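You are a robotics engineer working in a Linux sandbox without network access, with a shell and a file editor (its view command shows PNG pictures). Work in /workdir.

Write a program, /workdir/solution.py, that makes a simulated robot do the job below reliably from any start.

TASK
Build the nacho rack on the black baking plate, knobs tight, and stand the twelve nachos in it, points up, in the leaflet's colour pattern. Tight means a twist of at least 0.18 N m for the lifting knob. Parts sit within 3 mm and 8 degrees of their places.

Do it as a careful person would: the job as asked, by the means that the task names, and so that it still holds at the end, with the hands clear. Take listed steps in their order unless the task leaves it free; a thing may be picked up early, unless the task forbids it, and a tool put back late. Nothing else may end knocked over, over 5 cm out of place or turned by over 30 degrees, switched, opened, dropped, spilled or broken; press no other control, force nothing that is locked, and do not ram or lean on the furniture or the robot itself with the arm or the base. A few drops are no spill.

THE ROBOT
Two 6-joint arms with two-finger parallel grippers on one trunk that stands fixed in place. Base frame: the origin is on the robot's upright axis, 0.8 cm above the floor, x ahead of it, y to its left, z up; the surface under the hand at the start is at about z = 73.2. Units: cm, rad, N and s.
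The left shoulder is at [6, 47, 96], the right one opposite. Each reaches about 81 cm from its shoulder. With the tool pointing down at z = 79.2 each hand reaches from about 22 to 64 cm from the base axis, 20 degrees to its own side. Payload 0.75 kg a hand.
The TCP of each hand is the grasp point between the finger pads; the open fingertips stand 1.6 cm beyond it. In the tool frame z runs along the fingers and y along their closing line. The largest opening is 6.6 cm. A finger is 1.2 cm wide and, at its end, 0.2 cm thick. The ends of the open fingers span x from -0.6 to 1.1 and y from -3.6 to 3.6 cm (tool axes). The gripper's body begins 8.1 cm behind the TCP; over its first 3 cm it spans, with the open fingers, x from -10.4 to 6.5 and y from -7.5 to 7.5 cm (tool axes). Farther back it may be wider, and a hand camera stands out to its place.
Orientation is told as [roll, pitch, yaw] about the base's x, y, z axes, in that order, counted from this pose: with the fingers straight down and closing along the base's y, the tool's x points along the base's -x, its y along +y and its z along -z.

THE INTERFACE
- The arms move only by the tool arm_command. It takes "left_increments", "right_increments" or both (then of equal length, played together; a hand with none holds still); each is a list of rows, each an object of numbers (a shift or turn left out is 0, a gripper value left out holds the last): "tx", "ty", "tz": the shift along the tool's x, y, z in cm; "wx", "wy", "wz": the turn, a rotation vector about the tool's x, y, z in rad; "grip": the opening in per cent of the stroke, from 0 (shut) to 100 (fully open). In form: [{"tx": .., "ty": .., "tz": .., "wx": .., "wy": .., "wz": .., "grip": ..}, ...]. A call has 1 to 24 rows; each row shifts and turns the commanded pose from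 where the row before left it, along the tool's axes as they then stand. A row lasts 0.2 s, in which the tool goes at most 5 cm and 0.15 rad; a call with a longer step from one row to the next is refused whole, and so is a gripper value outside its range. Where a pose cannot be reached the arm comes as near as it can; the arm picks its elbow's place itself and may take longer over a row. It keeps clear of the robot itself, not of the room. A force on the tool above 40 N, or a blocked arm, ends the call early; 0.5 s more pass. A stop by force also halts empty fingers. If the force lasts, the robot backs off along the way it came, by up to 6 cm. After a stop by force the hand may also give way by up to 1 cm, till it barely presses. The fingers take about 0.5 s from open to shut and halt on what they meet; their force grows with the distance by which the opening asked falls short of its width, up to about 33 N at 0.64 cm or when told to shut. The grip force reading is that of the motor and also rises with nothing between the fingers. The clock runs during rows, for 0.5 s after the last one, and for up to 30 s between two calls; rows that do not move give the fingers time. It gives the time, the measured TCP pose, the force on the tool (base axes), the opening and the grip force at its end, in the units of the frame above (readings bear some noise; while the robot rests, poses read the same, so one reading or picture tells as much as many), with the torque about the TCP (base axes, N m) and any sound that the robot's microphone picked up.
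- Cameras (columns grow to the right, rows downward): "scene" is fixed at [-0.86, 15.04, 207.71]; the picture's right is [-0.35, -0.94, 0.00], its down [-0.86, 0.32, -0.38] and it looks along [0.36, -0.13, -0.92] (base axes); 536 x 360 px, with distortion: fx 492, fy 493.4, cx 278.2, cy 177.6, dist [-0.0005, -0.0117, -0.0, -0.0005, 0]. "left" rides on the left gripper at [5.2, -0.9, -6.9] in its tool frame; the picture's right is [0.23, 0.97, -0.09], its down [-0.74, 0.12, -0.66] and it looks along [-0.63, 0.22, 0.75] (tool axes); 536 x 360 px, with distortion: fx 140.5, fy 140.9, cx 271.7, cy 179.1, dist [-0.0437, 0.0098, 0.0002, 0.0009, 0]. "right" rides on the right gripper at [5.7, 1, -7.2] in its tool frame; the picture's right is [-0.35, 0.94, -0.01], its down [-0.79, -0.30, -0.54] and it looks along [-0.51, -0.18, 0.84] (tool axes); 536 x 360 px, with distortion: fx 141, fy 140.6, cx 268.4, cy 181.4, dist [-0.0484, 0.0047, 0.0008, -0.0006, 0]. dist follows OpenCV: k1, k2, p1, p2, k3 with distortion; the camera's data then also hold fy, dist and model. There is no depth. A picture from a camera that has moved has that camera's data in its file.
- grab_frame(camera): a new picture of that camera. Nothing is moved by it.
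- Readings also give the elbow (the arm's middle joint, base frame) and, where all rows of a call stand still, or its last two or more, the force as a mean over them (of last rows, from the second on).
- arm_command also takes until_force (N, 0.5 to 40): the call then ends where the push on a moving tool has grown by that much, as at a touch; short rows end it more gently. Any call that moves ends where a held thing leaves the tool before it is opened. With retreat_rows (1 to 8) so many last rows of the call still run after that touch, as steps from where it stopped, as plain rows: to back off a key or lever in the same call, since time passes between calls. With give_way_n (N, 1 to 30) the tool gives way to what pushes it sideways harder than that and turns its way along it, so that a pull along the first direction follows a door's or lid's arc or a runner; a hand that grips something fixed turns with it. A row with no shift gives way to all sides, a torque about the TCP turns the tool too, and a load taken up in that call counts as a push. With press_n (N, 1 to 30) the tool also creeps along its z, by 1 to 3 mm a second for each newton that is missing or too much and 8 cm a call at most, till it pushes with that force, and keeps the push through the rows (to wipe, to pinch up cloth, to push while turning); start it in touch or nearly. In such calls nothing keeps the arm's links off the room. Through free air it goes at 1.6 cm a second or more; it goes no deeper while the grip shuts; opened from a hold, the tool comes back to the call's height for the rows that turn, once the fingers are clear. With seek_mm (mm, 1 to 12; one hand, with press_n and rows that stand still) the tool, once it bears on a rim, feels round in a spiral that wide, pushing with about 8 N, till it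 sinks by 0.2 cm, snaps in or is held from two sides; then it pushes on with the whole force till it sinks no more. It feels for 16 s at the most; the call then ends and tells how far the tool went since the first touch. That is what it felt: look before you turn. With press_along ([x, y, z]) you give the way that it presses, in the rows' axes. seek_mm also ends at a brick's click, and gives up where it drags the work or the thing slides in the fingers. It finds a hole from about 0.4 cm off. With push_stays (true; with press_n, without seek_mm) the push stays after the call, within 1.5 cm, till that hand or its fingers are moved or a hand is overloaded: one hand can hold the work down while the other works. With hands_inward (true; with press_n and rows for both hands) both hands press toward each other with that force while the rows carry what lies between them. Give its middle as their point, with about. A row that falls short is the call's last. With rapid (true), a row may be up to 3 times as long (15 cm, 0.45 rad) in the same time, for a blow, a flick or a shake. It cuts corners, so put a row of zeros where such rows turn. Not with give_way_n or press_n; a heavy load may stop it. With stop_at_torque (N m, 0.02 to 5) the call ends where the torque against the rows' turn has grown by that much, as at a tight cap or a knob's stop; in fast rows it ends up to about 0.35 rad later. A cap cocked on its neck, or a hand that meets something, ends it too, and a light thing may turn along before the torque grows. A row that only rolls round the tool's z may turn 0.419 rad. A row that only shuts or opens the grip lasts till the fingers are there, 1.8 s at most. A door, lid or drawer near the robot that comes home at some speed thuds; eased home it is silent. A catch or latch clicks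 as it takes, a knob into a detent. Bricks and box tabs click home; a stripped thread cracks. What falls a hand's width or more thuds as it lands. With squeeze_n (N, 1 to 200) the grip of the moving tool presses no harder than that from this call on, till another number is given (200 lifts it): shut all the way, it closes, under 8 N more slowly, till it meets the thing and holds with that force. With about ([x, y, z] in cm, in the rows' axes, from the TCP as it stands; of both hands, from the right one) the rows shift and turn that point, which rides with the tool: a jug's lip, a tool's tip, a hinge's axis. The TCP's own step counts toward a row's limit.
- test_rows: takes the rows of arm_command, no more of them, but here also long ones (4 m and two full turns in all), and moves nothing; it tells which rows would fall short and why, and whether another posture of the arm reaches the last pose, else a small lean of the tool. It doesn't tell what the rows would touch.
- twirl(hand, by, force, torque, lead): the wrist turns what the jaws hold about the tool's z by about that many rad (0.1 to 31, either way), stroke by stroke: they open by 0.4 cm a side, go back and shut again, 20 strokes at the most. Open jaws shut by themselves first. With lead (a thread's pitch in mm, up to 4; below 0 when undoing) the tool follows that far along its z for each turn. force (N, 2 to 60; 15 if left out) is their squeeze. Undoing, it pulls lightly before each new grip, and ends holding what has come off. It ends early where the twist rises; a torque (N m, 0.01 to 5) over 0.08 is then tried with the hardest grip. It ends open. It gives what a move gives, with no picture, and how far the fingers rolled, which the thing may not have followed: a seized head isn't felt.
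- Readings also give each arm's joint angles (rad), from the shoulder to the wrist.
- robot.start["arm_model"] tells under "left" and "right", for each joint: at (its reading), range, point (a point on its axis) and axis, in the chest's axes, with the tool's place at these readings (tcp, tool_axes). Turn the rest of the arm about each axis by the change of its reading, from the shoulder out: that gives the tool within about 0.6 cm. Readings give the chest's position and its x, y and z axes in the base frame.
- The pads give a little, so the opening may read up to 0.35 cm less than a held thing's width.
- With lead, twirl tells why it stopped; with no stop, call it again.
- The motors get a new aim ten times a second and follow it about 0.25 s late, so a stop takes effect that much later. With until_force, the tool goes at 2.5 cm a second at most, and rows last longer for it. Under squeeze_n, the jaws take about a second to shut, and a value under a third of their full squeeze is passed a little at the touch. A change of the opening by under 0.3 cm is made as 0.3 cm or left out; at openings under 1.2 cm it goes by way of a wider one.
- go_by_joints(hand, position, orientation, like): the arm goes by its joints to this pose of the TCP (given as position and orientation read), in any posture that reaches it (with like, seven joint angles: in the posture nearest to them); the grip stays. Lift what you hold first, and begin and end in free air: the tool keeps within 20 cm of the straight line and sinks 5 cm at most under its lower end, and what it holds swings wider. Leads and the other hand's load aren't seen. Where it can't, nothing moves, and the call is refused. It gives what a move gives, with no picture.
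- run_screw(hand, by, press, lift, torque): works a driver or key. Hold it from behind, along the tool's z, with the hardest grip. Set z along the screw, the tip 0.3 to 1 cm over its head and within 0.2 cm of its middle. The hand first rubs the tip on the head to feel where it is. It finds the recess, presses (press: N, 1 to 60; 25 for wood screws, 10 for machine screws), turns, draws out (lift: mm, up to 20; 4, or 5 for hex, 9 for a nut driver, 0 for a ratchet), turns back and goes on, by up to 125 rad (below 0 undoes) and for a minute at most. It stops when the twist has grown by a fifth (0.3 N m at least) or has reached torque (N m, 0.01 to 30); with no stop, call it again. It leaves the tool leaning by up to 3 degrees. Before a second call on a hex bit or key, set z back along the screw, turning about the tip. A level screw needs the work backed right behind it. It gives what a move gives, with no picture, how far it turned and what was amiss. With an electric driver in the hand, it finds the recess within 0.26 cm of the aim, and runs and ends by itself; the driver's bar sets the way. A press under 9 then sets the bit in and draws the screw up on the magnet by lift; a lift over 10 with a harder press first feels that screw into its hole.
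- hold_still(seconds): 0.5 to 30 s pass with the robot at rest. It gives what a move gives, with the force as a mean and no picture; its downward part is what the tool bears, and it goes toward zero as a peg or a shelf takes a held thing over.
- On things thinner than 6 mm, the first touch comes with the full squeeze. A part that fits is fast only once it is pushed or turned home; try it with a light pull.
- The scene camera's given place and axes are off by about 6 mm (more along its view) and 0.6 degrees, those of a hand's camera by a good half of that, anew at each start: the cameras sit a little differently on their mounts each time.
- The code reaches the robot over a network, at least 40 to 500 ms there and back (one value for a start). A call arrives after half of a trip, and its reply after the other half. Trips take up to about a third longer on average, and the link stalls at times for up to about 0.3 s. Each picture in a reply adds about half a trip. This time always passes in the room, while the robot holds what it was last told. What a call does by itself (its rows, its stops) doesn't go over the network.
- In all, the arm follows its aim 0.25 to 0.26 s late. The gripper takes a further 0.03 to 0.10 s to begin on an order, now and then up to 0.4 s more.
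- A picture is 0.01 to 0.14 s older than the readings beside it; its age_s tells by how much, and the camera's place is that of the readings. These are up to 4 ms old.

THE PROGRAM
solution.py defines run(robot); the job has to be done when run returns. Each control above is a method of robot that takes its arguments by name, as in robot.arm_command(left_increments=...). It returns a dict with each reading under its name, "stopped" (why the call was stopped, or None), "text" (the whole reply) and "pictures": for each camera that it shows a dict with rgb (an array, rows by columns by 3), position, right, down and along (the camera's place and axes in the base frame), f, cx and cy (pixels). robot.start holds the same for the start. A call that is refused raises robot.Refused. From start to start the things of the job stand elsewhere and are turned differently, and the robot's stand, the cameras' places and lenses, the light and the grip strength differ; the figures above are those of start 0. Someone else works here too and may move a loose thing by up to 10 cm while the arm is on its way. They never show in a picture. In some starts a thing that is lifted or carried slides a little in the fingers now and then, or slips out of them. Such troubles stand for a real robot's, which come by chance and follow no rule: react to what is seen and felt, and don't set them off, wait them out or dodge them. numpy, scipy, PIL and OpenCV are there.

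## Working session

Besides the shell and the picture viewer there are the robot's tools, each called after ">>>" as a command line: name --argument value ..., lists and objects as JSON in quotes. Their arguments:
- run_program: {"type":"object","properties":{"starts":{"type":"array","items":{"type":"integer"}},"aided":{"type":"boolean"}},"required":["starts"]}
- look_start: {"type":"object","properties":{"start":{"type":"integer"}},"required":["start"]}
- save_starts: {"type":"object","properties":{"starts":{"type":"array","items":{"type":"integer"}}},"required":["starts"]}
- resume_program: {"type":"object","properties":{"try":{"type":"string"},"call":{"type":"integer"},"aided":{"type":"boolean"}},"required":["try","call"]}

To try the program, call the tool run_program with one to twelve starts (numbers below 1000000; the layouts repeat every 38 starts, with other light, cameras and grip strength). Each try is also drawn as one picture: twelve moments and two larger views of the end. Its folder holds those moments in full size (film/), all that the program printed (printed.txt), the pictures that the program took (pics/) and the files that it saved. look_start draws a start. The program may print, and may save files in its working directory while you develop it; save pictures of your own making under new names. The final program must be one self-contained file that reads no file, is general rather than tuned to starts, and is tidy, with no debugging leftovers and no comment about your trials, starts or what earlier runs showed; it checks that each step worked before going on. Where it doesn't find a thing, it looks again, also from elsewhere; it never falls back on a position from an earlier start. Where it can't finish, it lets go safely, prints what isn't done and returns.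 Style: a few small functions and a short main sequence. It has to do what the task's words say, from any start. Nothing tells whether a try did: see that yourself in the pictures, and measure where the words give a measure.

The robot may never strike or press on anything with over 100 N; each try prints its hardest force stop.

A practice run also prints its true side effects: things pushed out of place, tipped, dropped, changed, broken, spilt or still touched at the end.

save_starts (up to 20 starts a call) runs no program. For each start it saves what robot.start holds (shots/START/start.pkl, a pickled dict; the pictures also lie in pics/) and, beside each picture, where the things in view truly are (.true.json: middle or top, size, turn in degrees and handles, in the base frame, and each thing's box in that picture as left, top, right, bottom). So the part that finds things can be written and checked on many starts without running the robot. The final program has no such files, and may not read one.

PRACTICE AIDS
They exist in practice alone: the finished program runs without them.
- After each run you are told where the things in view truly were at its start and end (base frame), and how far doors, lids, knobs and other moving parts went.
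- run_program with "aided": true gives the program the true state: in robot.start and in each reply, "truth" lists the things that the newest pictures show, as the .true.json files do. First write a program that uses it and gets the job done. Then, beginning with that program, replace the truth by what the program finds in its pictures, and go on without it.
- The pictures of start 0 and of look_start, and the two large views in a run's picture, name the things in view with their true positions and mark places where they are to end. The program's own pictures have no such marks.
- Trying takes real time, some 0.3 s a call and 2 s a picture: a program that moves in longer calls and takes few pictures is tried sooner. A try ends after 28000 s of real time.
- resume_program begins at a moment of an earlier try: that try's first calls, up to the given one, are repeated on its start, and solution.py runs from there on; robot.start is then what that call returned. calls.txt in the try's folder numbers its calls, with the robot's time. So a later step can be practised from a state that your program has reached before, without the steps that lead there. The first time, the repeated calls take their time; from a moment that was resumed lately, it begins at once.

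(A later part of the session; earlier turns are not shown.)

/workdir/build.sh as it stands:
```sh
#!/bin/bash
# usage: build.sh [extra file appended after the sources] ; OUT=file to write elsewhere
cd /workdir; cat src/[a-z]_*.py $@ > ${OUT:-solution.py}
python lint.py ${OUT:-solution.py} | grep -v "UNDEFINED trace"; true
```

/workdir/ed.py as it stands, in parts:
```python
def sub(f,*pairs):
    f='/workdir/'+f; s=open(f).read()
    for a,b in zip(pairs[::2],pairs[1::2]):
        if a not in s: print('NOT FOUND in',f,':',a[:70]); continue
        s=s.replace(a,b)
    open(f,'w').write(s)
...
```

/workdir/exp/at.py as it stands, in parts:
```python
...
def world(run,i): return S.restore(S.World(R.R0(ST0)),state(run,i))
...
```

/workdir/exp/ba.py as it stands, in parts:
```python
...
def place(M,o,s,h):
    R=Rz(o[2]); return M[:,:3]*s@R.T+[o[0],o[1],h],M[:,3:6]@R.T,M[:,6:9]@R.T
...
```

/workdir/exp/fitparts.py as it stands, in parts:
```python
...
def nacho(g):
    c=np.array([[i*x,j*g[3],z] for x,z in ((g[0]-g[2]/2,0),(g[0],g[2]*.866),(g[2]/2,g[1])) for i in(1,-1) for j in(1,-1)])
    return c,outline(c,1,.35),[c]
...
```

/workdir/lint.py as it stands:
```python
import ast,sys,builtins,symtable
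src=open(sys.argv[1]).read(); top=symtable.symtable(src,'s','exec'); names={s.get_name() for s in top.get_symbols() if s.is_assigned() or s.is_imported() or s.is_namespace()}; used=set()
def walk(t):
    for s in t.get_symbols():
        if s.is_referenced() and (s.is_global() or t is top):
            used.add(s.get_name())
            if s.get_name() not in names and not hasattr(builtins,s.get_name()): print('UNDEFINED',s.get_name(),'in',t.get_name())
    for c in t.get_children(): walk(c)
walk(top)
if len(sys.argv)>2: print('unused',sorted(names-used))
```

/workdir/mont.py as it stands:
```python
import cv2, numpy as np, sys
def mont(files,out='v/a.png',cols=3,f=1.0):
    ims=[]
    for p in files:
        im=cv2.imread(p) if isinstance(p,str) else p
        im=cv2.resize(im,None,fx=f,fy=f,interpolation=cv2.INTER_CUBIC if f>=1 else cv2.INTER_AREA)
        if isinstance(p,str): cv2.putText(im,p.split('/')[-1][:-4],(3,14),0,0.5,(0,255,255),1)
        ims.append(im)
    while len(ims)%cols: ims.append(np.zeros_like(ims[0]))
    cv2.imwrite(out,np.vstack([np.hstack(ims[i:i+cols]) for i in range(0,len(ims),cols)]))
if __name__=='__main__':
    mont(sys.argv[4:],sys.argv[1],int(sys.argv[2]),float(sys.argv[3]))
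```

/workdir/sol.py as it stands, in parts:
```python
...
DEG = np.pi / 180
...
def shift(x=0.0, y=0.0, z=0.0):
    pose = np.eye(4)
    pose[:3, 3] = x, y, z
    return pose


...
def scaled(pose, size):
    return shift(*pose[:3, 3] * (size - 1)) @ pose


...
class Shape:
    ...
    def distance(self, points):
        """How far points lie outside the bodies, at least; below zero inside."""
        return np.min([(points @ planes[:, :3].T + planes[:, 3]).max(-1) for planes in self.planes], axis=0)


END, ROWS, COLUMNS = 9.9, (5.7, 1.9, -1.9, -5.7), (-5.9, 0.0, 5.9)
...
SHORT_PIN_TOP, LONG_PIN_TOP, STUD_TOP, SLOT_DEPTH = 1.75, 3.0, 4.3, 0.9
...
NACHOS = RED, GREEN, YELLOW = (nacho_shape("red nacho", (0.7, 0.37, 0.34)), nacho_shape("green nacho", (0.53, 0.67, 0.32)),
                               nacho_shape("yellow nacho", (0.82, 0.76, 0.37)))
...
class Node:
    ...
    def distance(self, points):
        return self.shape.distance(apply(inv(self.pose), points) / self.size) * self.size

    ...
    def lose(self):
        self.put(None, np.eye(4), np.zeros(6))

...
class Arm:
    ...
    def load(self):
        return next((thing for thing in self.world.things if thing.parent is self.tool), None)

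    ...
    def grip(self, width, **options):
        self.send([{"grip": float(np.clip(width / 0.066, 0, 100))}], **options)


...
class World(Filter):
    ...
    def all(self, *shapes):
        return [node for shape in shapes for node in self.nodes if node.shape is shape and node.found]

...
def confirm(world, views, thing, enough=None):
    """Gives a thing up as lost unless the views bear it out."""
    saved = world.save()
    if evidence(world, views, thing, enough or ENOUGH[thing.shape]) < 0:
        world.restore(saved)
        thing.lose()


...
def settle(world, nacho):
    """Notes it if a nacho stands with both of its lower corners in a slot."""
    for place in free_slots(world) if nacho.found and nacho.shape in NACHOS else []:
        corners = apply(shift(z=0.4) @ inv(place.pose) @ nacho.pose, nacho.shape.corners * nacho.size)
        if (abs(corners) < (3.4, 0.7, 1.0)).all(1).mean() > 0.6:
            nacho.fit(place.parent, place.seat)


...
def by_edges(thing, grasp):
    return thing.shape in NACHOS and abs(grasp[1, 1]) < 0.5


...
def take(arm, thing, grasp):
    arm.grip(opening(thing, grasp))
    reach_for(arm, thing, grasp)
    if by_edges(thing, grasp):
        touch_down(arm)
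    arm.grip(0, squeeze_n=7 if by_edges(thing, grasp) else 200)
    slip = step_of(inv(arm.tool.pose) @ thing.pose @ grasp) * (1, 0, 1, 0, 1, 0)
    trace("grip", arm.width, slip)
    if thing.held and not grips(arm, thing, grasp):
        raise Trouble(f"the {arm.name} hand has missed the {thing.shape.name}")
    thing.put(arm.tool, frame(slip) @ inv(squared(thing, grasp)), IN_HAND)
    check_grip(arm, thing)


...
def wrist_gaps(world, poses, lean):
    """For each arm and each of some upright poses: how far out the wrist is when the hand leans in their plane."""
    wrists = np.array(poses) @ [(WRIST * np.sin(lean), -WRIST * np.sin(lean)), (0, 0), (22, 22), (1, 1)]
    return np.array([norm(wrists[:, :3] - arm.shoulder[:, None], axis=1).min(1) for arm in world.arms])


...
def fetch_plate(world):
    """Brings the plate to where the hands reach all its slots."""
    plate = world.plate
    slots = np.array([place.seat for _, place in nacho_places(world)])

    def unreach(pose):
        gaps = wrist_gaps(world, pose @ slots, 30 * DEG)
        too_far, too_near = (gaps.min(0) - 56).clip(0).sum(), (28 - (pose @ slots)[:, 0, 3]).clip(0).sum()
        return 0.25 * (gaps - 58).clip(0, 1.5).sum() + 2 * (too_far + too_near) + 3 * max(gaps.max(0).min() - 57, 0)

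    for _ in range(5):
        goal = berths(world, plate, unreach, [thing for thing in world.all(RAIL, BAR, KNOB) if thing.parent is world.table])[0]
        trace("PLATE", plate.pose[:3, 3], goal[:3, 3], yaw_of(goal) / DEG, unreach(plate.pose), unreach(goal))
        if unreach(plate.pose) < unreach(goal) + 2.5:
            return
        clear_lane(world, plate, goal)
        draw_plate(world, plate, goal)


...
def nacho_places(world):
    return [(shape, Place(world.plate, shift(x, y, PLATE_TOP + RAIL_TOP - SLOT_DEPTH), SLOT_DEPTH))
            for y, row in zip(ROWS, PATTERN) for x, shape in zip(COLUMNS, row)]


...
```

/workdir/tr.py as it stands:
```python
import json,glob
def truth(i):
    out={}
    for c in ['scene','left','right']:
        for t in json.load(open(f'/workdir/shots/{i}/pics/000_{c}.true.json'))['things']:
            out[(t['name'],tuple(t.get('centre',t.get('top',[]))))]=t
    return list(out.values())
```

```bash
cd /workdir && cat exp/x_shut.py; cat src/h_survey.py
```

```text
def job(robot):
    W=World(robot); find_all(W,look_round(W,LOOKOUTS)); rng=np.random.default_rng(1); used=[]; stat=collections.Counter(); at={}
    def setup(arm):
        ways=[(h[0]+norm(n.local[1,3])/8,n,h[2]) for n in W.all(*NACHOS) if n not in used and n.fitted and n.middle[1]*arm.side>0 for h in holds_of(W,n) if h[1] is arm]
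        _,n,g=min(ways,key=cost_of); used.append(n); arm.grip(2.2,squeeze_n=200); reach_for(arm,n,g); at[arm]=arm.command
    for arm in W.arms: setup(arm)
    def down(r): return sorted(tuple(np.round(t['centre'][:2])) for t in r['truth'] if 'nacho' in t['name'] and not 70<t['tilt']<110)
    last=down(W.reply)
    for mode,shut,amp,count,sq in (('centred',[0],0,96,200),('light',[2.2],1,96,200),('sq3',[0],1,40,3),('direct',[0],1,160,200)):
        per=1 if sq<200 else 8
        for k in range(count//per):
            rows={}
            for a in W.arms:
                R=rows[a.name+'_increments']=[]
                for j in range(per): R+=[dict(a.rows([at[a]@frame(amp*rng.uniform(-1,1,6)*(.3,.6,.1,.05,.02,.02))])[0],grip=33),{}]+[{'grip':g} for g in shut]
            r=W.call(robot.arm_command,squeeze_n=sq,**rows); stat[mode]+=2*per
            bad=[a for a in W.arms if not .08<a.width]
            if r['stopped'] or bad or len(down(r))!=len(last) or r.get('heard'): print(mode,k*per,[a.width for a in W.arms],r.get('heard'),len(down(r))-len(last),(r['stopped'] or '')[18:85])
            if r['stopped']:
                for a in W.arms: a.command=a.reading
            for a in bad: a.grip(2.2); a.move(shift(z=5)@a.tool.pose); setup(a)
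            last=down(W.reply)
    print(W.scale,stat)
# ---------------------------------------------------------------- the survey

# Where the left hand looks from: x, y, height over the table, yaw and pitch. The right hand mirrors it.
LOOKOUTS = ((34, 38, 19, -60, 0), (54, 36, 20, -85, 10), (58, 36, 22, 0, 30), (52, 22, 21, -10, 25), (47, 9, 21, -60, 20),
            (40, 10, 20, -10, 15), (27, 6, 20, -70, 0), (28, 14, 20, 0, -5), (28, 22, 20, 70, 0), (31, 38, 20, 10, 0))
MORE_LOOKOUTS = ((44, 45, 16, -30, 10), (50, 30, 16, -130, 0), (44, 16, 16, -120, 10), (32, 6, 16, -130, 15),
                 (28, 22, 16, -90, 0), (32, 38, 16, -140, 10))


def rest_pose(world, arm):
    return downward(34, 36 * arm.side, world.level + 22, -60 * arm.side)


def look_round(world, lookouts):
    views = []
    for arm in world.arms:
        for x, y, height, yaw, pitch in lookouts:
            arm.move(downward(x, y * arm.side, world.level + height, yaw * arm.side, pitch))
            views.append(world.shoot(arm))
        arm.move(rest_pose(world, arm))
    return views


def recheck(world, views):
    """Gives up as lost whatever is no longer where it was. Nachos in the rack are always looked for anew."""
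    for thing in world.things:
        if thing.shape in NACHOS and (thing.parent is world.plate or not thing.found):
            thing.lose()
        elif thing.found and not (thing.fitted or thing.held):
            thing.loosen(world.play(thing) / 4)
            confirm(world, views, thing)


def find_racked_nachos(world, views):
    """Tries the lost nachos in the slots that are meant for their colour."""
    for shape, place in nacho_places(world):
        if world.lost(shape) and not place.sitter(*NACHOS):
            nacho = world.lost(shape)[0]
            nacho.put(world.plate, place.seat, IN_SLOT)
            confirm(world, views, nacho)
            trace("  racked", nacho.found and step_of(inv(place.pose) @ nacho.pose))
            settle(world, nacho)


def settle(world, nacho):
    """Notes it if a nacho stands with both of its lower corners in a slot."""
    for place in free_slots(world) if nacho.found and nacho.shape in NACHOS else []:
        corners = apply(shift(z=0.4) @ inv(place.pose) @ nacho.pose, nacho.shape.corners * nacho.size)
        if (abs(corners) < (3.4, 0.7, 1.0)).all(1).mean() > 0.6:
            nacho.fit(place.parent, place.seat)


def lean_of(nacho, views):
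    """The lean in its slot at which a nacho's top best fills its outline in the views."""
    inner = [(x * (NACHO_TOP - z), 0, z) for x, z in grid((-0.4, 0, 0.4), np.linspace(2.2, 3.9, 6))]
    halo = [(x * (NACHO_TOP + 1 - z), 0, z) for x, z in grid((-0.575, 0.575), np.linspace(3, 4.8, 4))]
    leans, fill = np.arange(-14, 15) * DEG, 0
    points = np.array([apply(nacho.pose @ turn(x=lean), np.multiply(inner + halo, nacho.size)) for lean in leans])
    for view in views:
        view.enter()
        pixels, sight = view.pixels(points), apply(inv(nacho.pose), view.pose[:3, 3])
        inside, outside = np.split(likeness(view.hues(pixels), COLOURS[nacho.shape], 1.25), [len(inner)], 1)
        weight = view.shows(pixels, view.cover(view.arm.fingers)).all() * norm(sight[::2]) ** 2 / norm(sight) ** 6
        fill += weight * (inside.mean(1) - 0.8 * outside.mean(1))
    return leans[np.argmax(fill - 1e-12 * abs(leans))]


def find_all(world, views):
    balance(world, views)
    recheck(world, views)
    map_table(world, views)
    boards = world.lost(BOARD)
    find(world, views, PLATE, rest=turn(z=-90 * DEG), colour=world.plate.parts and RACK_COLOUR)
    find(world, views, BOARD)
    map_table(world, views)
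    for shape in (RAIL, BAR, KNOB):
        find(world, views, shape)
    if world.plate.found and world.plate.parts:
        find_racked_nachos(world, views)
    for board in boards:
        if board.found:
            find_slotted_nachos(world, views, board)
    for view in views:
        world.see(view)
    world.leaning = [place for shape, place in nacho_places(world)
                     if world.plate.found and place.sitter(shape) and abs(lean_of(place.sitter(shape), views)) > 5.5 * DEG]
    map_table(world, views)
    world.refresh()
    trace("FOUND", [len(world.all(shape)) for shape in COUNTS], world.scale, len(world.leaning))


def survey(world):
    """Looks over the whole table, then closely at what may be a missing part, and once more from elsewhere if need be."""
    views = []
    for lookouts in (LOOKOUTS, MORE_LOOKOUTS):
        if not views or world.lost(*COUNTS):
            views += look_round(world, lookouts)
            find_all(world, views)
            for shapes in KINDRED:
                if world.lost(*shapes) and not world.lost(PLATE, BOARD):
                    find_strays(world, views, shapes)


# ---------------------------------------------------------------- parts that lie anyhow

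VOXEL = 0.25
KINDRED = (RAIL, BAR), (KNOB, RED), (GREEN,), (YELLOW,)  # Shapes of much the same colour.


def stray_picture(world, view, shapes):
    """How like some kindred shapes each pixel looks, leaving out the known ones. Yellow is a little greener than wood."""
    hues = view.hues(np.dstack(np.meshgrid(*map(np.arange, view.size))))
    like, greenness = np.max([likeness(hues, COLOURS[shape], 1.15) for shape in shapes], 0), -hues[0] - hues[1]
    for wood in (view.cover([board]) > 0 for board in world.all(BOARD) if YELLOW in shapes):
        greener = greenness - np.median(np.append(greenness[wood & (hues[2] > -0.6)], 0.3))
        like[wood] = (likeness(hues, COLOURS[YELLOW], 1.7) * (abs(greener - 0.27) < 0.15))[wood]
    return np.float32(like * (cv2.dilate(view.cover(world.all(*shapes)), None) == 0))


def stray_likeness(world, views, shapes, points):
    """How like some kindred shapes points look, as a mean over the views that show them against the open table."""
    total, weights = 0, 0.05
    for view in views:
        view.enter()
        pixels, sight = np.float32(view.pixels(points)), view.pose[:3, 3] - points
        ground = points - sight * (points[..., 2:] - world.level) / sight[..., 2:].clip(1)
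        weight = view.shows(pixels, view.cover(view.arm.fingers)) * world.open[cells_of(ground)] * (25 / norm(sight, axis=-1)) ** 4
        total += weight * cv2.remap(stray_picture(world, view, shapes), pixels, None, cv2.INTER_LINEAR)
        weights += weight
    world.refresh()
    return total / weights


def stray_spots(world, views, shapes):
    """Points over the open table, best first, where a colour shows that no known thing accounts for."""
    layers = np.array([apply(world.table.pose @ shift(z=height), CELLS) for height in (0.4, 1.6, 3, 5)])
    scores = np.array([cv2.GaussianBlur(stray_likeness(world, views, shapes, layer), (0, 0), 1.5) for layer in layers])
    while world.lost(*shapes) and scores.max() > 0.12:
        spot = layers[np.unravel_index(scores.argmax(), scores.shape)]
        trace("SPOT", shapes[-1].name, spot, scores.max())
        yield spot
        scores[norm((layers - spot)[..., :2], axis=-1) < shapes[-1].radius + 1] = 0
        for thing in world.all(*shapes):
            scores[thing.distance(layers) < 1.5] = 0


def lookout(world, eye, spot, heights):
    """The cost, the arm and the pose of its tool that are best for a look at a spot from a point."""
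    choices = [(np.inf, None, None)]
    for arm, yaw, pitch in itertools.product(world.arms, range(0, 360, 30), (-15, 0, 20, 40)):
        camera = downward(0, 0, 0, yaw, pitch) @ arm.mount
        camera[:3, 3] = eye
        pose, facing = camera @ inv(arm.mount), camera[:3, 2] @ (spot - eye) / norm(spot - eye)
        if facing > 0.72 and not arm.load:
            choices.append((strain(arm, pose, heights, 6.6) + abs(pitch) / 40 - facing - arm.side * spot[1] / 5, arm, pose))
    return min(choices, key=cost_of)


def look_closely(world, spot):
    heights, views = relief(world) + 2, []
    eyes = [apply(side, (8, 0, max(spot[2] + 13, world.level + 17))) + spot * (1, 1, 0) for side in turns(2, 5)]
    lookouts = [lookout(world, eye, spot, heights) for eye in eyes]
    for arm in world.arms:
        for pose in sorted((pose for _, chosen, pose in lookouts if chosen is arm), key=lambda pose: arm.angles(pose)[5]):
            hop(arm, pose)
            views.append(world.look(arm))
        make_way(world)
    return views


def fit_stray(thing, face, spot, volume):
    """The pose near one of a thing's faces at which it best fills a volume of likeness round a spot."""
    chance, corners = np.random.default_rng(0), thing.shape.corners
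    points = chance.uniform(corners.min(0) - 1, corners.max(0) + 1, (6000, 3))
    outside, lying = thing.shape.distance(points), scaled(face, 0) @ shift(*-thing.shape.middle * thing.size)
    inner, halo = (apply(lying, points[chosen][:120] * thing.size) for chosen in (outside < 0, abs(outside - 0.7) < 0.3))
    stride = np.r_[1, 1, 1, np.minimum(1 / thing.shape.radius, (1, 0.3)), 0.3]
    trials = chance.standard_normal((3000, 6)) * stride
    trials[:, 3] = chance.uniform(-90, 90, len(trials)) * DEG
    trials[:, :3] -= Rotation.from_euler("ZYX", trials[:, 3:]).apply(chance.choice(inner, len(trials)))

    def filled(points):
        at = Rotation.from_euler("ZYX", trials[:, 3:]).as_matrix() @ points.T + trials[:, :3, None]
        index = np.int32(at.swapaxes(1, 2) / VOXEL + np.divide(volume.shape, 2)).clip(0, np.subtract(volume.shape, 1))
        return volume[tuple(index.T)].mean(0)

    for width in np.geomspace(0.7, 0.06, 14):
        best = trials[np.argsort(0.4 * filled(halo) - filled(inner) + 0.1 * (trials[:, 4:] ** 2).sum(1))[:20]]
        trials = np.vstack([best, np.repeat(best, 25, 0) + chance.standard_normal((500, 6)) * stride * width])
    return shift(*spot + best[0, :3]) @ turn(*Rotation.from_euler("ZYX", best[0, 3:]).as_rotvec()) @ lying


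def stray_poses(world, views, shapes, spot):
    """For a lost thing of each shape and for each of its faces, the likeliest pose on the table near a spot."""
    reach = 1.6 * max(shape.radius for shape in shapes) + 1.5
    across, up = (np.arange(-count, count + 1) * VOXEL for count in (int(reach / VOXEL), 18))
    points = spot + np.stack(np.meshgrid(across, across, up, indexing="ij"), -1)
    volume = stray_likeness(world, views, shapes, points.reshape(len(across), -1, 3)).reshape(points.shape[:3]) ** 2
    floor = cv2.erode(relief(world, world.all(RAIL, BAR, KNOB, *NACHOS)), np.ones((7, 7)))
    volume[points[..., 2] < floor[cells_of(points)] - 0.15] = -0.3
    return [(thing, inv(world.table.pose) @ fit_stray(thing, face, spot, volume))
            for shape in shapes for thing in world.lost(shape)[:1] for face in shape.faces]


def level_out(thing):
    """Takes a thing that is nearly level to be quite so."""
    axis = thing.local[:3, abs(thing.local[2, :3]).argmax()]
    middle, corners = apply(thing.local, thing.shape.middle * thing.size), thing.shape.corners
    level = shift(*middle) @ turn(*np.cross(axis, (0, 0, np.sign(axis[2])))) @ shift(*-middle) @ thing.local
    if norm(apply(level, corners) - apply(thing.local, corners), axis=1).max() < 0.25:
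        thing.put(thing.parent, level, spread(0.15, 0.15, 0, 5 / thing.shape.radius))


def place_stray(world, views, shapes, spot):
    """Finds out which lost thing lies near a spot, if any, and how."""
    views, trials = sorted(views, key=lambda view: norm(view.pose[:3, 3] - spot))[:8], []
    for thing, pose in stray_poses(world, views, shapes, spot):
        saved, doubt = world.save(), np.r_[0.3, 0.3, 0.3, 0.15, [0.4 / thing.shape.radius] * 2]
        thing.put(world.table, pose, doubt)
        trials.append((evidence(world, views, thing, 0.55), thing, thing.local, doubt / 2))
        world.restore(saved)
        thing.lose()
    _, thing, pose, doubt = max(trials, key=cost_of)
    thing.put(world.table, pose, doubt)
    level_out(thing)
    confirm(world, views, thing, 0.4 if thing.shape in NACHOS else 0.6)
    settle(world, thing)
    trace("STRAY", thing.shape.name, thing.found and (thing.middle, thing.pose[2, :3]))


def find_strays(world, views, shapes):
    """Looks closely at the spots where lost things may lie, and adds to the views."""
    for spot in itertools.islice(stray_spots(world, views, shapes), len(world.lost(*shapes)) + 2):
        views += look_closely(world, spot)
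        for shape in (shape for shape in shapes if shape not in NACHOS):
            find(world, views, shape)
        if world.lost(*shapes) and all(thing.distance(spot) > 1 for thing in world.all(*shapes)):
            place_stray(world, views, shapes, spot)
        world.refresh()
    map_table(world, views)
    world.refresh()
```

```bash
cd /workdir && grep -n "STRAY\|SPOT\|TROUBLE\|FOUND" runs/032_start48/trace.txt | head -24; cat src/d_world.py src/f_scene.py
```

```text
24:48 t64 FOUND (1 2 4 2 2 3 4 4) 0.92 0
25:48 t64 SPOT red nacho [53.40 -25.50 76.18] 0.73
31:59 t94 STRAY red nacho ([53.19 -25.71 76.60] [0.00 -0.00 1.00])
940:1047 t1173 TROUBLE the yellow nacho is not in the left hand
964:1095 t1238 FOUND (1 2 4 2 2 4 4 3) 0.92 0
965:1095 t1238 SPOT yellow nacho [39.90 60.00 75.06] 0.44
971:1107 t1265 STRAY yellow nacho False
972:1107 t1265 SPOT yellow nacho [60.00 26.70 76.26] 0.38
978:1119 t1292 STRAY yellow nacho ([59.93 25.63 77.40] [0.00 0.00 1.00])
1025:1161 t1334 TROUBLE the green nacho is not in the left hand
1051:1209 t1399 FOUND (1 2 4 2 2 4 3 3) 0.92 0
1052:1209 t1399 SPOT green nacho [36.00 6.30 77.65] 0.49
1058:1220 t1424 STRAY green nacho ([36.05 6.64 77.99] [0.00 0.00 1.00])
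1059:1220 t1424 SPOT yellow nacho [39.90 59.70 75.06] 0.44
1065:1232 t1449 STRAY yellow nacho False
1066:1232 t1449 SPOT yellow nacho [38.10 55.80 79.66] 0.19
1072:1244 t1472 STRAY yellow nacho False
1098:1270 t1509 FOUND (1 2 4 2 2 4 3 3) 0.92 0
1099:1270 t1509 SPOT green nacho [36.00 6.60 77.64] 0.47
1105:1281 t1540 STRAY green nacho ([36.06 6.65 77.97] [0.00 0.00 1.00])
1106:1281 t1540 SPOT yellow nacho [39.60 59.10 76.24] 0.42
1112:1293 t1568 STRAY yellow nacho False
1174:1348 t1626 TROUBLE no yellow nacho can be brought to its place
1202:1396 t1691 FOUND (1 2 4 2 2 4 4 3) 0.92 0
# ---------------------------------------------------------------- the filter

class Node:
    """A frame whose place on its parent is estimated, with or without a shape. `fitted` marks a part in its seat."""

    def __init__(self, world, parent, local, doubt, shape=None):
        self.world, self.shape, self.joint = world, shape, np.eye(4)
        self.span = slice(6 * len(world.nodes), 6 * len(world.nodes) + 6)
        self.put(parent, local, doubt)

    @property
    def pose(self):
        return (self.parent.pose if self.parent else np.eye(4)) @ self.joint @ self.local

    @property
    def size(self):
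        return self.world.scale if self.shape.scales else 1.0

    @property
    def middle(self):
        return apply(self.pose, self.shape.middle * self.size)

    @property
    def points(self):
        return apply(self.pose, self.shape.surface * self.size)

    @property
    def edges(self):
        """Its own edges and those of the rack's parts that are fitted on it."""
        parts = [part for part in self.parts if part.fitted and part.shape not in NACHOS]
        return np.vstack([self.shape.edges] + [moved_edges(scaled(part.local, 1 / self.size), part.shape.edges) for part in parts])

    @property
    def parts(self):
        return [node for node in self.world.nodes if node.parent is self]

    @property
    def held(self):
        return self.parent.shape is PALM

    @property
    def upright(self):
        return max((self.pose @ alike)[2, 2] for alike in self.shape.alike) > 0.98

    @property
    def found(self):
        return self.shape not in COLOURS or self.parent is not None and self.parent.found

    def distance(self, points):
        return self.shape.distance(apply(inv(self.pose), points) / self.size) * self.size

    def lever(self, at):
        """How the filter's state moves this frame, as a step of the pose `at` fixed to it."""
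        rows = self.parent.lever(at) if self.parent else np.zeros((6, len(self.world.covariance)))
        rows[:, self.span] = adjoint(inv(at) @ self.pose)
        return rows

    def put(self, parent, local, doubt):
        """Forgets where the frame was, and sets it on a parent."""
        self.parent, self.local, self.fitted = parent, local, False
        self.fade(np.zeros(6), doubt)

    def fit(self, parent, local):
        self.put(parent, local, np.zeros(6))
        self.fitted = True

    def lose(self):
        self.put(None, np.eye(4), np.zeros(6))

    def fade(self, kept, doubt):
        """Keeps a share of each error and adds a fresh doubt."""
        covariance = self.world.covariance
        covariance[self.span] *= np.asarray(kept)[:, None]
        covariance[:, self.span] *= kept
        self.loosen(np.diag(np.square(doubt)))

    def loosen(self, covariance):
        self.world.covariance[self.span, self.span] += covariance


class Filter:
    """The joint estimate of all frames, with the parts' common scale as its last entry."""
    ROOM = 47

    def __init__(self):
        self.nodes, self.scale = [], 1.0
        self.covariance = np.diag(np.r_[np.zeros(6 * self.ROOM), 0.05 ** 2])

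    def add(self, parent, local, doubt, shape=None):
        self.nodes.append(Node(self, parent, local, doubt, shape))
        return self.nodes[-1]

    def save(self):
        return self.scale, self.covariance.copy(), {node: node.local for node in self.nodes}

    def restore(self, saved):
        self.scale, self.covariance, places = saved
        for node, local in places.items():
            node.local = local

    def relation(self, node, other):
        """How the state moves a node against another and changes its size, and the covariance of both."""
        pose = node.pose
        rows = np.vstack([node.lever(pose) - other.lever(pose), np.zeros(len(self.covariance))])
        rows[6, -1] = node.shape.scales
        return rows, rows @ self.covariance @ rows.T

    def update(self, rows, information, pull):
        cross = self.covariance @ rows.T
        gain = cross @ inv(np.eye(len(rows)) + information @ rows @ cross)
        self.covariance -= gain @ information @ cross.T
        self.covariance += (self.covariance.T - self.covariance) / 2
        change = gain @ pull
        self.scale += change[-1]
        for node in self.nodes:
            node.local = node.local @ frame(change[node.span])


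# ---------------------------------------------------------------- what lies on the table

IN_SLOT = (0.1, 0.03, 0.02, 2 * DEG, 0.3 * DEG, 0.7 * DEG)
IN_HAND = (0.08, 0.03, 0.08, 1 * DEG, 1 * DEG, 0.7 * DEG)
PLAY_LYING = np.diag(spread(0.7, 0, 0, 6) ** 2)
PLAY_SEATED = np.diag(spread(0.2, 0.3, 5, 3) ** 2)
PLAY_HELD = np.diag(np.square((0.5, 0.04, 0.4, 1.5 * DEG, 8 * DEG, 0.7 * DEG)))


class World(Filter):
    """The arms and the things, kept up to date from pictures."""

    def __init__(self, robot):
        super().__init__()
        self.robot, self.reply = robot, robot.start
        self.table = self.add(None, shift(z=74), (0, 0, 0.8, 0, 0, 0))
        self.arms = [Arm(self, name, robot.start) for name in ("left", "right")]
        self.plate, *_ = [self.add(None, np.eye(4), np.zeros(6), shape) for shape in COUNTS for _ in range(COUNTS[shape])]
        self.hills, self.keep_out = np.zeros(CELLS.shape[:2], np.float32), np.array(PLATFORM)
        self.homes, self.leaning, self.mishaps = {}, [], []

    def call(self, control, **arguments):
        self.reply = control(**arguments)
        self.refresh()
        return self.reply

    def refresh(self):
        """Puts the arms as they stand now."""
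        for arm in self.arms:
            arm.read(self.reply)

    def drive(self, paths, **options):
        """Leads the arms' commands through lists of poses, all in the same time."""
        count = max(map(len, paths.values()))
        rows = {arm.name + "_increments": arm.rows([path[k * len(path) // count] for k in range(count)])
                for arm, path in paths.items()}
        for first in range(0, count, 24):
            part = {name: steps[first:first + 24] for name, steps in rows.items()}
            reply = self.call(self.robot.arm_command, **part, **options)
            stopped = reply["stopped"] or next((key for key in reply if "out of reach" in key), None)
            if stopped:
                for arm in paths:
                    arm.command = arm.reading
                self.keep_out += 0.7 * ("robot's body" in reply["text"])
                raise Trouble(stopped)

    def shoot(self, arm):
        return View(arm, self.robot.grab_frame(camera=arm.name)["pictures"][arm.name])

    def look(self, arm, *keen):
        for thing in keen:
            thing.loosen(self.play(thing) / 1000)
        arm.tool.loosen(np.diag(WOBBLE ** 2) / 10)
        view = self.shoot(arm)
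        self.see(view, keen=keen)
        return view

    @property
    def level(self):
        return self.table.pose[2, 3]

    def all(self, *shapes):
        return [node for shape in shapes for node in self.nodes if node.shape is shape and node.found]

    def lost(self, *shapes):
        return [node for node in self.nodes if node.shape in shapes and not node.parent]

    @property
    def things(self):
        return self.all(*COLOURS)

    def play(self, thing):
        """The covariance of the ways in which a thing can come to shift."""
        if thing.held:
            carry = adjoint(inv(thing.local))
            return carry @ PLAY_HELD @ carry.T * thing.shape.scales
        return PLAY_LYING if thing.parent is self.table and thing.local[2, 2] > 0.9999 else PLAY_SEATED

    def see(self, view, things=None, keen=()):
        """Matches whatever has not yet been matched in a view; things in `keen` are sought more widely."""
        view.enter()
        fingers = view.arm.fingers if view.arm.width > 4 else []
        for node in fingers + (things or self.things):
            near = norm(node.middle - view.pose[:3, 3]) < min(50, 23 * node.shape.radius) and not node.fitted
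            if near and not (node in view.matches and view.matches[node].sound):
                view.matches[node] = self.track(view, node, node in keen)
                view.pose = view.arm.camera.pose

    def screen(self, view, node):
        """A function that tells which points of a node are hidden from a view."""
        eye, middle, bodies = view.pose[:3, 3], node.middle, []
        for other in self.nodes:
            if other.shape and other.found and off_line(other.middle, eye, middle) < other.shape.radius + node.shape.radius + 1:
                into = np.diag([1 / other.size] * 3 + [1]) @ inv(other.pose)
                own = other is node or other.fitted and other.parent is node
                bodies += [(into, planes + (0, 0, 0, 0.04 if own else -0.09)) for planes in other.shape.planes]

        def hidden(points, beyond=0.3):
            points = points + beyond * (eye - points) / norm(eye - points, axis=1)[:, None]
            return np.any([crossed(planes, apply(into, eye), apply(into, points)) for into, planes in bodies], axis=0)
        return hidden

    def track(self, view, node, keen):
        rows, sure = self.relation(node, view.arm.camera)
        play, hidden = np.pad(self.play(node), (0, 1)), self.screen(view, node)
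        match = Match(view, node, 2 * sure + 0.01 * play, hidden)
        if match.count and (keen or match.quality < 0.5):
            wide = Match(view, node, 2 * sure + play, hidden)
            if wide.quality > max(0.6, match.quality + 0.03) and wide.sound:
                match = wide
        if match.sound:
            if match.quality > 0.6 and match.evidence(sure + play) > match.evidence(sure) + 5:
                node.loosen(play[:6, :6])
            self.update(rows, match.information, match.pull)
        return match
```

```bash
cd /workdir && cp -r src src_ctx9 && python - <<'E'
from ed import *
sub('src/h_survey.py','''    confirm(world, views, thing, 0.4 if thing.shape in NACHOS else 0.6)
    settle(world, thing)
''','''    confirm(world, views, thing, 0.4 if thing.shape in NACHOS else 0.6)
    if thing.found and sum((nacho.distance(thing.points) < 0.4).mean() > 0.7 for nacho in world.all(*NACHOS)) > 1:
        thing.lose()
    settle(world, thing)
''')
sub('src/j_skills.py','''    arm.grip(0, squeeze_n=7 if by_edges(thing, grasp) else 200)''','''    arm.grip(0, squeeze_n=7 if by_edges(thing, grasp) else 24 if thing.shape in NACHOS else 200)''')
sub('src/k_slide.py','''    """Brings the plate to where the hands reach all its slots."""
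    plate = world.plate
    slots = np.array([place.seat for _, place in nacho_places(world)])

    def unreach(pose):
        gaps = wrist_gaps(world, pose @ slots, 30 * DEG)
        too_far, too_near = (gaps.min(0) - 56).clip(0).sum(), (28 - (pose @ slots)[:, 0, 3]).clip(0).sum()
        return 0.25 * (gaps - 58).clip(0, 1.5).sum() + 2 * (too_far + too_near) + 3 * max(gaps.max(0).min() - 57, 0)
''','''    """Brings the plate to where the hands reach its studs and all its slots, and one slot both."""
    plate = world.plate
    slots = np.array([place.seat for _, place in nacho_places(world)])
    studs = np.array([scaled(shift(x, 0, STUD_TOP), plate.size) for x in (-END, END)])

    def unreach(pose):
        gaps = wrist_gaps(world, pose @ slots, 30 * DEG)
        too_far, too_near = (gaps.min(0) - 56).clip(0).sum(), (28 - (pose @ slots)[:, 0, 3]).clip(0).sum()
        barred = (np.r_[gaps.max(0).min(), wrist_gaps(world, pose @ studs, 0).min(0)] - 57).clip(0).sum()
        return 0.25 * (gaps - 58).clip(0, 1.5).sum() + 2 * (too_far + too_near) + 3 * barred
''')
E
OUT=sol.py ./build.sh; cat exp/dry.py; ls lay
```

```text
# dry run of the planner on stored layouts
import sys; sys.path[:0]=['/workdir/exp']
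from replay import *
SHN={s.name:s for s in S.COLOURS}
def load(n):
    L=pickle.load(open(f'lay/{n}.pkl','rb')); W=S.World(R0(pickle.load(open('shots/0/start.pkl','rb')))); W.scale=L['scale']; W.table.local[2,3]=L['table']; W.surface,W.hills=[m if m.shape==S.CELLS.shape[:2] else np.pad(m,((0,0),(7,S.CELLS.shape[1]-7-m.shape[1])),'edge') for m in(L['surface'],L['hills'])]; W.open=W.surface
    for name,pose,par in L['things']:
        p=min(W.all(S.BOARD),key=lambda b:np.linalg.norm(b.middle-pose[:3,3])) if par else W.table
        x=W.lost(SHN[name])[0]; x.fit(p,np.linalg.inv(p.pose)@pose); x.fitted=bool(par)
    return W
OUT=[]
def carry(W,way):
    c,thing,arm,g,pl=way; thing.put(pl.parent,pl.seat,np.zeros(6)); thing.fitted=pl.depth>0
    OUT.append('%s%s%d%s'%(thing.shape.name[:2] if thing.shape not in S.NACHOS else thing.shape.name[0],arm.name[0].upper(),round(-np.degrees(np.arcsin(g[2,0]))),'/%d>t'%np.degrees(np.arcsin(g[2,1])) if abs(g[2,1])>.01 else '' if pl.parent.shape is S.PLATE else '>b' if pl.parent.shape else '>t'))
class Done(Exception): pass
def stop(*a,**k): raise Done
def wrap(f):
    def g(W,thing,goal):
        try: f(W,thing,goal)
        except Done: pass
        OUT.append('%s(%.0f,%.0f,%.0f)'%(thing.shape.name.upper(),*(goal-thing.pose)[:2,3],np.degrees(S.yaw_of(goal@np.linalg.inv(thing.pose))))); thing.put(W.table,np.linalg.inv(W.table.pose)@goal,np.zeros(6)); IM[-1].append(topview(W,1))
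    return g
S.carry=carry; S.Arm.grip=stop; S.make_way=lambda *a:None; S.draw_plate=wrap(S.draw_plate); S.slide=wrap(S.slide); S.trace=lambda *a:None; IM=[]
for n in map(int,sys.argv[1:]):
    W=load(n); OUT.clear(); t0=time.time(); IM.append([topview(W,1,str(n))])
    try: S.build(W); S.tidy(W)
    except S.Trouble as e: OUT.append('TROUBLE '+str(e))
    IM[-1].append(topview(W,1)); print(n,'%.0fs'%(time.time()-t0),len(OUT),' '.join(OUT),flush=True)
mont([im for r in IM for im in (r[0],r[1],r[max(len(r)-2,2) if len(r)>2 else 1])],'v/a.png',6,.7)
0.pkl
1.pkl
10.pkl
11.pkl
13.pkl
14.pkl
15.pkl
16.pkl
17.pkl
18.pkl
2.pkl
21.pkl
22.pkl
25.pkl
27.pkl
29.pkl
3.pkl
32.pkl
35.pkl
4.pkl
5.pkl
6.pkl
7.pkl
8.pkl
9.pkl
```

```bash
cd /workdir && (python exp/replay.py runs/032_start23 runs/032_start24 2>&1 | tail -4 | cut -c1-200); (python exp/dry.py 0 1 2 3 4 5 6 7 8 9 10 11 13 > /tmp/d1.txt 2>&1 &  python exp/dry.py 14 15 16 17 18 21 22 23 24 25 27 29 32 35 > /tmp/d2.txt 2>&1; wait); cat /tmp/d1.txt /tmp/d2.txt | cut -c1-260
```

```text
23 10s [1, 2, 4, 2, 2, 4, 4, 4] [] [-0.94 -0.35 -0.05 -0.37] max 0.12 loose []
24 9s [1, 2, 4, 2, 2, 4, 4, 4] [] [0.57 0.58 0.12 0.48] max 0.14 loose []
0 9s 22 raR0>t PLATE(-8,-2,-0) raR0 raL0 raR10 raL20 baL0 baR0 knL0 knR0 gR20 yR10 rL-10 gR0 yL0 rR10 gL0 rR10 yL20 yL0 gR10 rL10
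1 11s 26 raR0>t raR0>t raL0>t PLATE(-14,2,-0) raL0 raR0 raL0 raR20 baR0 baL0 knL0 knR0 BOARD(-4,0,-0) rL0 gL10 yR10 yL0 gR0 rL10 rL0 yR0 gR20 gR0 rL10 yR20 BOARD(4,0,-0)
2 11s 27 raR0>t raL20>t raL0>t raR20>t PLATE(-14,4,-0) raR0 raL0 raL0 raR10 baR0 baL20 knR0 knL0 BOARD(-9,2,0) yR10 rL10 gR20 gR0 yL0 rL10 yR0 gL0 rR10 rR0 yL0 gL0 BOARD(9,-2,0)
3 11s 23 raL20>t raL0>t PLATE(-8,-2,-0) raL0 raL0 raL0 raR10 baR0 baL0 knL0 knR0 rL0 yR10 gR-20 yL0 gR0 rL10 yR0 rL10 gR20 yL0 gR0 rL20
4 11s 27 raL0>t raL0>t raR0>t raL0>t PLATE(-20,-2,-0) raR0 raL0 raL0 raL10 baR0 baL0 knR0 knL0 BOARD(-8,-2,0) rL0 yR0 gR10 rR0 yL0 gR-20 gL0 yR0 rL10 gL0 yR10 rL20 BOARD(8,2,0)
5 13s 24 raL0>t PLATE(-8,0,0) raR0 raL0 raR0/10>t raL0 raL0/-10>t raL10 baL0 baR10 knL0 knR0 yR0 gL-10 rL0 gR0 yL0 rL0 yR0 gL0 rL0 rR0 gR0 yR20
6 11s 22 raR0>t PLATE(-6,0,-0) raR0 raL0 raL0 raL10 baL0 baR0 knL0 knR0 rL0 yR10 gL10 yL0 gR10 rL0 yR0 gL0 rR10 rR0 yL0 gR10
7 10s 25 raR0>t raL0>t PLATE(-10,-6,-0) raL0 raL0 raR10 raL20 baR0 baL0 knL0 knR0 rR-29/-10>t BOARD(-4,-2,-0) yR10 gL20 yL0 gR0 rL10 gL0 rR0 yR0 yL0 gL0 rR10 BOARD(4,2,-0)
8 12s 27 raR0>t raL0>t raL0>t PLATE(-9,-4,0) raL0 raL0 raL0 raR0>t raL0 baL-10 baR30 knL0 knR0 BOARD(-6,-2,0) rL0 gL10 yL20 yL0 gR10 rR-20 gL0 yR0 rR10 gL0 rR0 yR20 BOARD(6,2,0)
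9 15s 27 raR0>t PLATE(-6,-2,-30) raL0 raL0 raL10 raR0>t raL0 baL0 baR10 knL0 knR30>t knL0 BOARD(-4,-2,-0) gL0 rL0 yL10 gL0 rL0 yL40 gL0 yR20 rL30 rR10 gR30 yR20>b yL30 BOARD(4,2,-0)
10 11s 26 raR0>t raR0>t raL0>t PLATE(-12,-2,-0) raR0 raL0 raR0 raL27/25>t raL20 baR0 baL0 knL0 knR0 rR30 BOARD(-2,0,0) gL10 yL30 gR0 yL0 rR10 gL0 rR10 yL10 yL0 gR10 rR20
11 10s 24 raR0>t raL0>t PLATE(-10,0,0) raR0 raL0 raL0 raL0/-10>t raL10 baR0 baL-20 knL0 knR0 gL60 yR10 rR30 gL0 yL0 rR20 yL0 gL0 rR10 rR0 gL0 yR20
13 10s 22 raL0>t PLATE(-9,0,15) raL0 raL0 raL0 raR20 baR0 baL0 knL0 knR0 rL0 yR10 gL20 yL0 gR0 rL10 gL0 yR0 rR10 gL0 rR0 yR10
14 12s 27 raR0>t raR0>t raL0>t raL0>t PLATE(-16,6,0) raR0 raR0 raL0 raL0 baL0 baR0 knL0 knR0 gL50 BOARD(-4,2,0) yR0 rL10 gR0 yL0 rR10 yL0 gL0 rR10 rR0 yL0 gR10 BOARD(4,-2,0)
15 11s 27 raL0>t raR0>t raL0>t PLATE(-10,2,-0) raL0 raR0 raL10 raL10 baR0 baL0 knR0 knL40>t knL0 BOARD(-4,2,-0) rL10 yR10 gL20 gR0 yL0 rL10 gL0 yR0 rR10 rR0 yR10 gL20 BOARD(4,-2,-0)
16 11s 26 raL0>t raR0>t raL0>t PLATE(-15,-10,-0) raL0 raL0 raR10 raL0 baR0 baL0 knR0 knL0 BOARD(-4,-4,-0) gL0 rL0 yL10 rL0 yL0 gR0 yL0 rR10 gR30 rR0 gR10 yR20 BOARD(4,4,-0)
17 12s 25 baL10>t PLATE(-4,10,15) raR0 raL20 raR0/19>t raR0 raR0/19>t raL0 baL0 baR-10 knL0 knR0 BOARD(-6,6,-0) yR0 rL0 gR10 gR0 yL0 rL10 yR0 gL0 rL0 gL0 yR10 TROUBLE no red nacho can be brought to its place
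18 11s 26 raR0>t raR0>t raL0>t PLATE(-12,6,-0) raR0 raR0 raL0 raL10 baL0 baR0 knL0 knR0 BOARD(-8,4,-0) yR0 rL10 gR20 yL0 rR10 gL-20 yR0 gL0 rR10 gL0 rL10 yR20 BOARD(8,-4,-0)
21 15s 23 raR0 raL0/-10>t raL0 raR0/19>t raR0 RAIL(6,10,-0) raR30 baR0 baL-10 knR0 knL0 rL0 yR0 gR0 yL0 rR0 gL20 gL0 yR0 rR0 gL0 yL0 rR0
22 10s 26 knL0>t raR0>t raR0>t PLATE(-16,-6,-0) raR0 raR0 raL-10 raL10 baL0 baR0 knL0 knR0 yR0 BOARD(-4,0,0) gR10 rL10 yL0 rR10 gL-20 yR0 gL0 rR10 gL0 yR20 rL10 BOARD(4,0,0)
23 13s 23 PLATE(-2,0,0) raL0 raR0 raR0/10>t raR10 raR10/10>t raL10 baR0 baL0 knR0 knL0 rL10 yR20 gL20 yL0 gR0 rL10 gL0 yR0 rR10 yL0 gR0 rR0
24 15s 23 PLATE(-3,-2,15) raR0 raL0 raL0/-10>t raR10 raR0/19>t raR10 baL0 baR0 knR0 knL0 yR10 rL-10 gR20 rR20 yR-30 gL-30 yR0 gL0 rL10 gL0 rL10 yR20
25 11s 23 raR0>t raL0>t PLATE(-8,4,0) raL0 raL0 raR0 raR10 baR0 baL0 knR0 knL0 rL10 yR10 gL20 gR0 rR10 yL10 gL0 yR0 rL10 gR0 yR10 rL20
27 13s 26 raR0>t raL0>t raL0>t PLATE(-10,6,15) raR0 raL0 raL0 raR0/-10>t raR0 baL0 baR0>t baL30 knL0 knR0 yL0 gL0 rL0 gL0 yL0 rR-20 gR0 rR10 yR-20 yR0 gL0 rR20
29 10s 23 raL0>t PLATE(-15,-2,0) raR0 raL0 raL10 raL20 baR0 baL0 knR0 knL20>t knL0 yR0 rL10 gR10 yL0 rR10 gL20 yR0 rL0 gL0 gL0 yR20 TROUBLE no red nacho can be brought to its place
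32 12s 23 PLATE(-6,2,30) raR0 raL10 raR0/19>t raR0 raR20/-10>t raR10 baL0 baR10 knL0 knR0 gR0 yR0 rR10 rR0 yL10 gL40 gL0 rR0 yL30 yL0 rR0 gL10
35 11s 27 raR0>t raL0>t raL20>t raL0>t PLATE(-18,-6,-0) raL0 raL0 raR0 raL10 baL0 baR20 knL0 knR0 BOARD(-9,-4,-0) rL0 yR10 gL10 yL0 rR10 gL20 gL0 yR0 rR0 gL0 yR0 rR-10 BOARD(9,4,-0)
```

```bash
cd /workdir && python -c "
import pickle,collections
for n in (17,29): print(collections.Counter(t[0] for t in pickle.load(open(f'lay/{n}.pkl','rb'))['things']))"; (timeout 500 python exp/mock.py 9 2>&1 | tail -3 | cut -c1-200 & timeout 500 python exp/mock.py 32 2>&1 | tail -3 | cut -c1-200; wait); ./build.sh exp/x_main.py
```

```text
Counter({'rail': 4, 'green nacho': 4, 'yellow nacho': 4, 'red nacho': 3, 'board': 2, 'bar': 2, 'knob': 2, 'plate': 1})
Counter({'rail': 4, 'green nacho': 4, 'yellow nacho': 4, 'red nacho': 3, 'board': 2, 'bar': 2, 'knob': 2, 'plate': 1})
32 True sim 859 cpu 23
9 True sim 996 cpu 28
```

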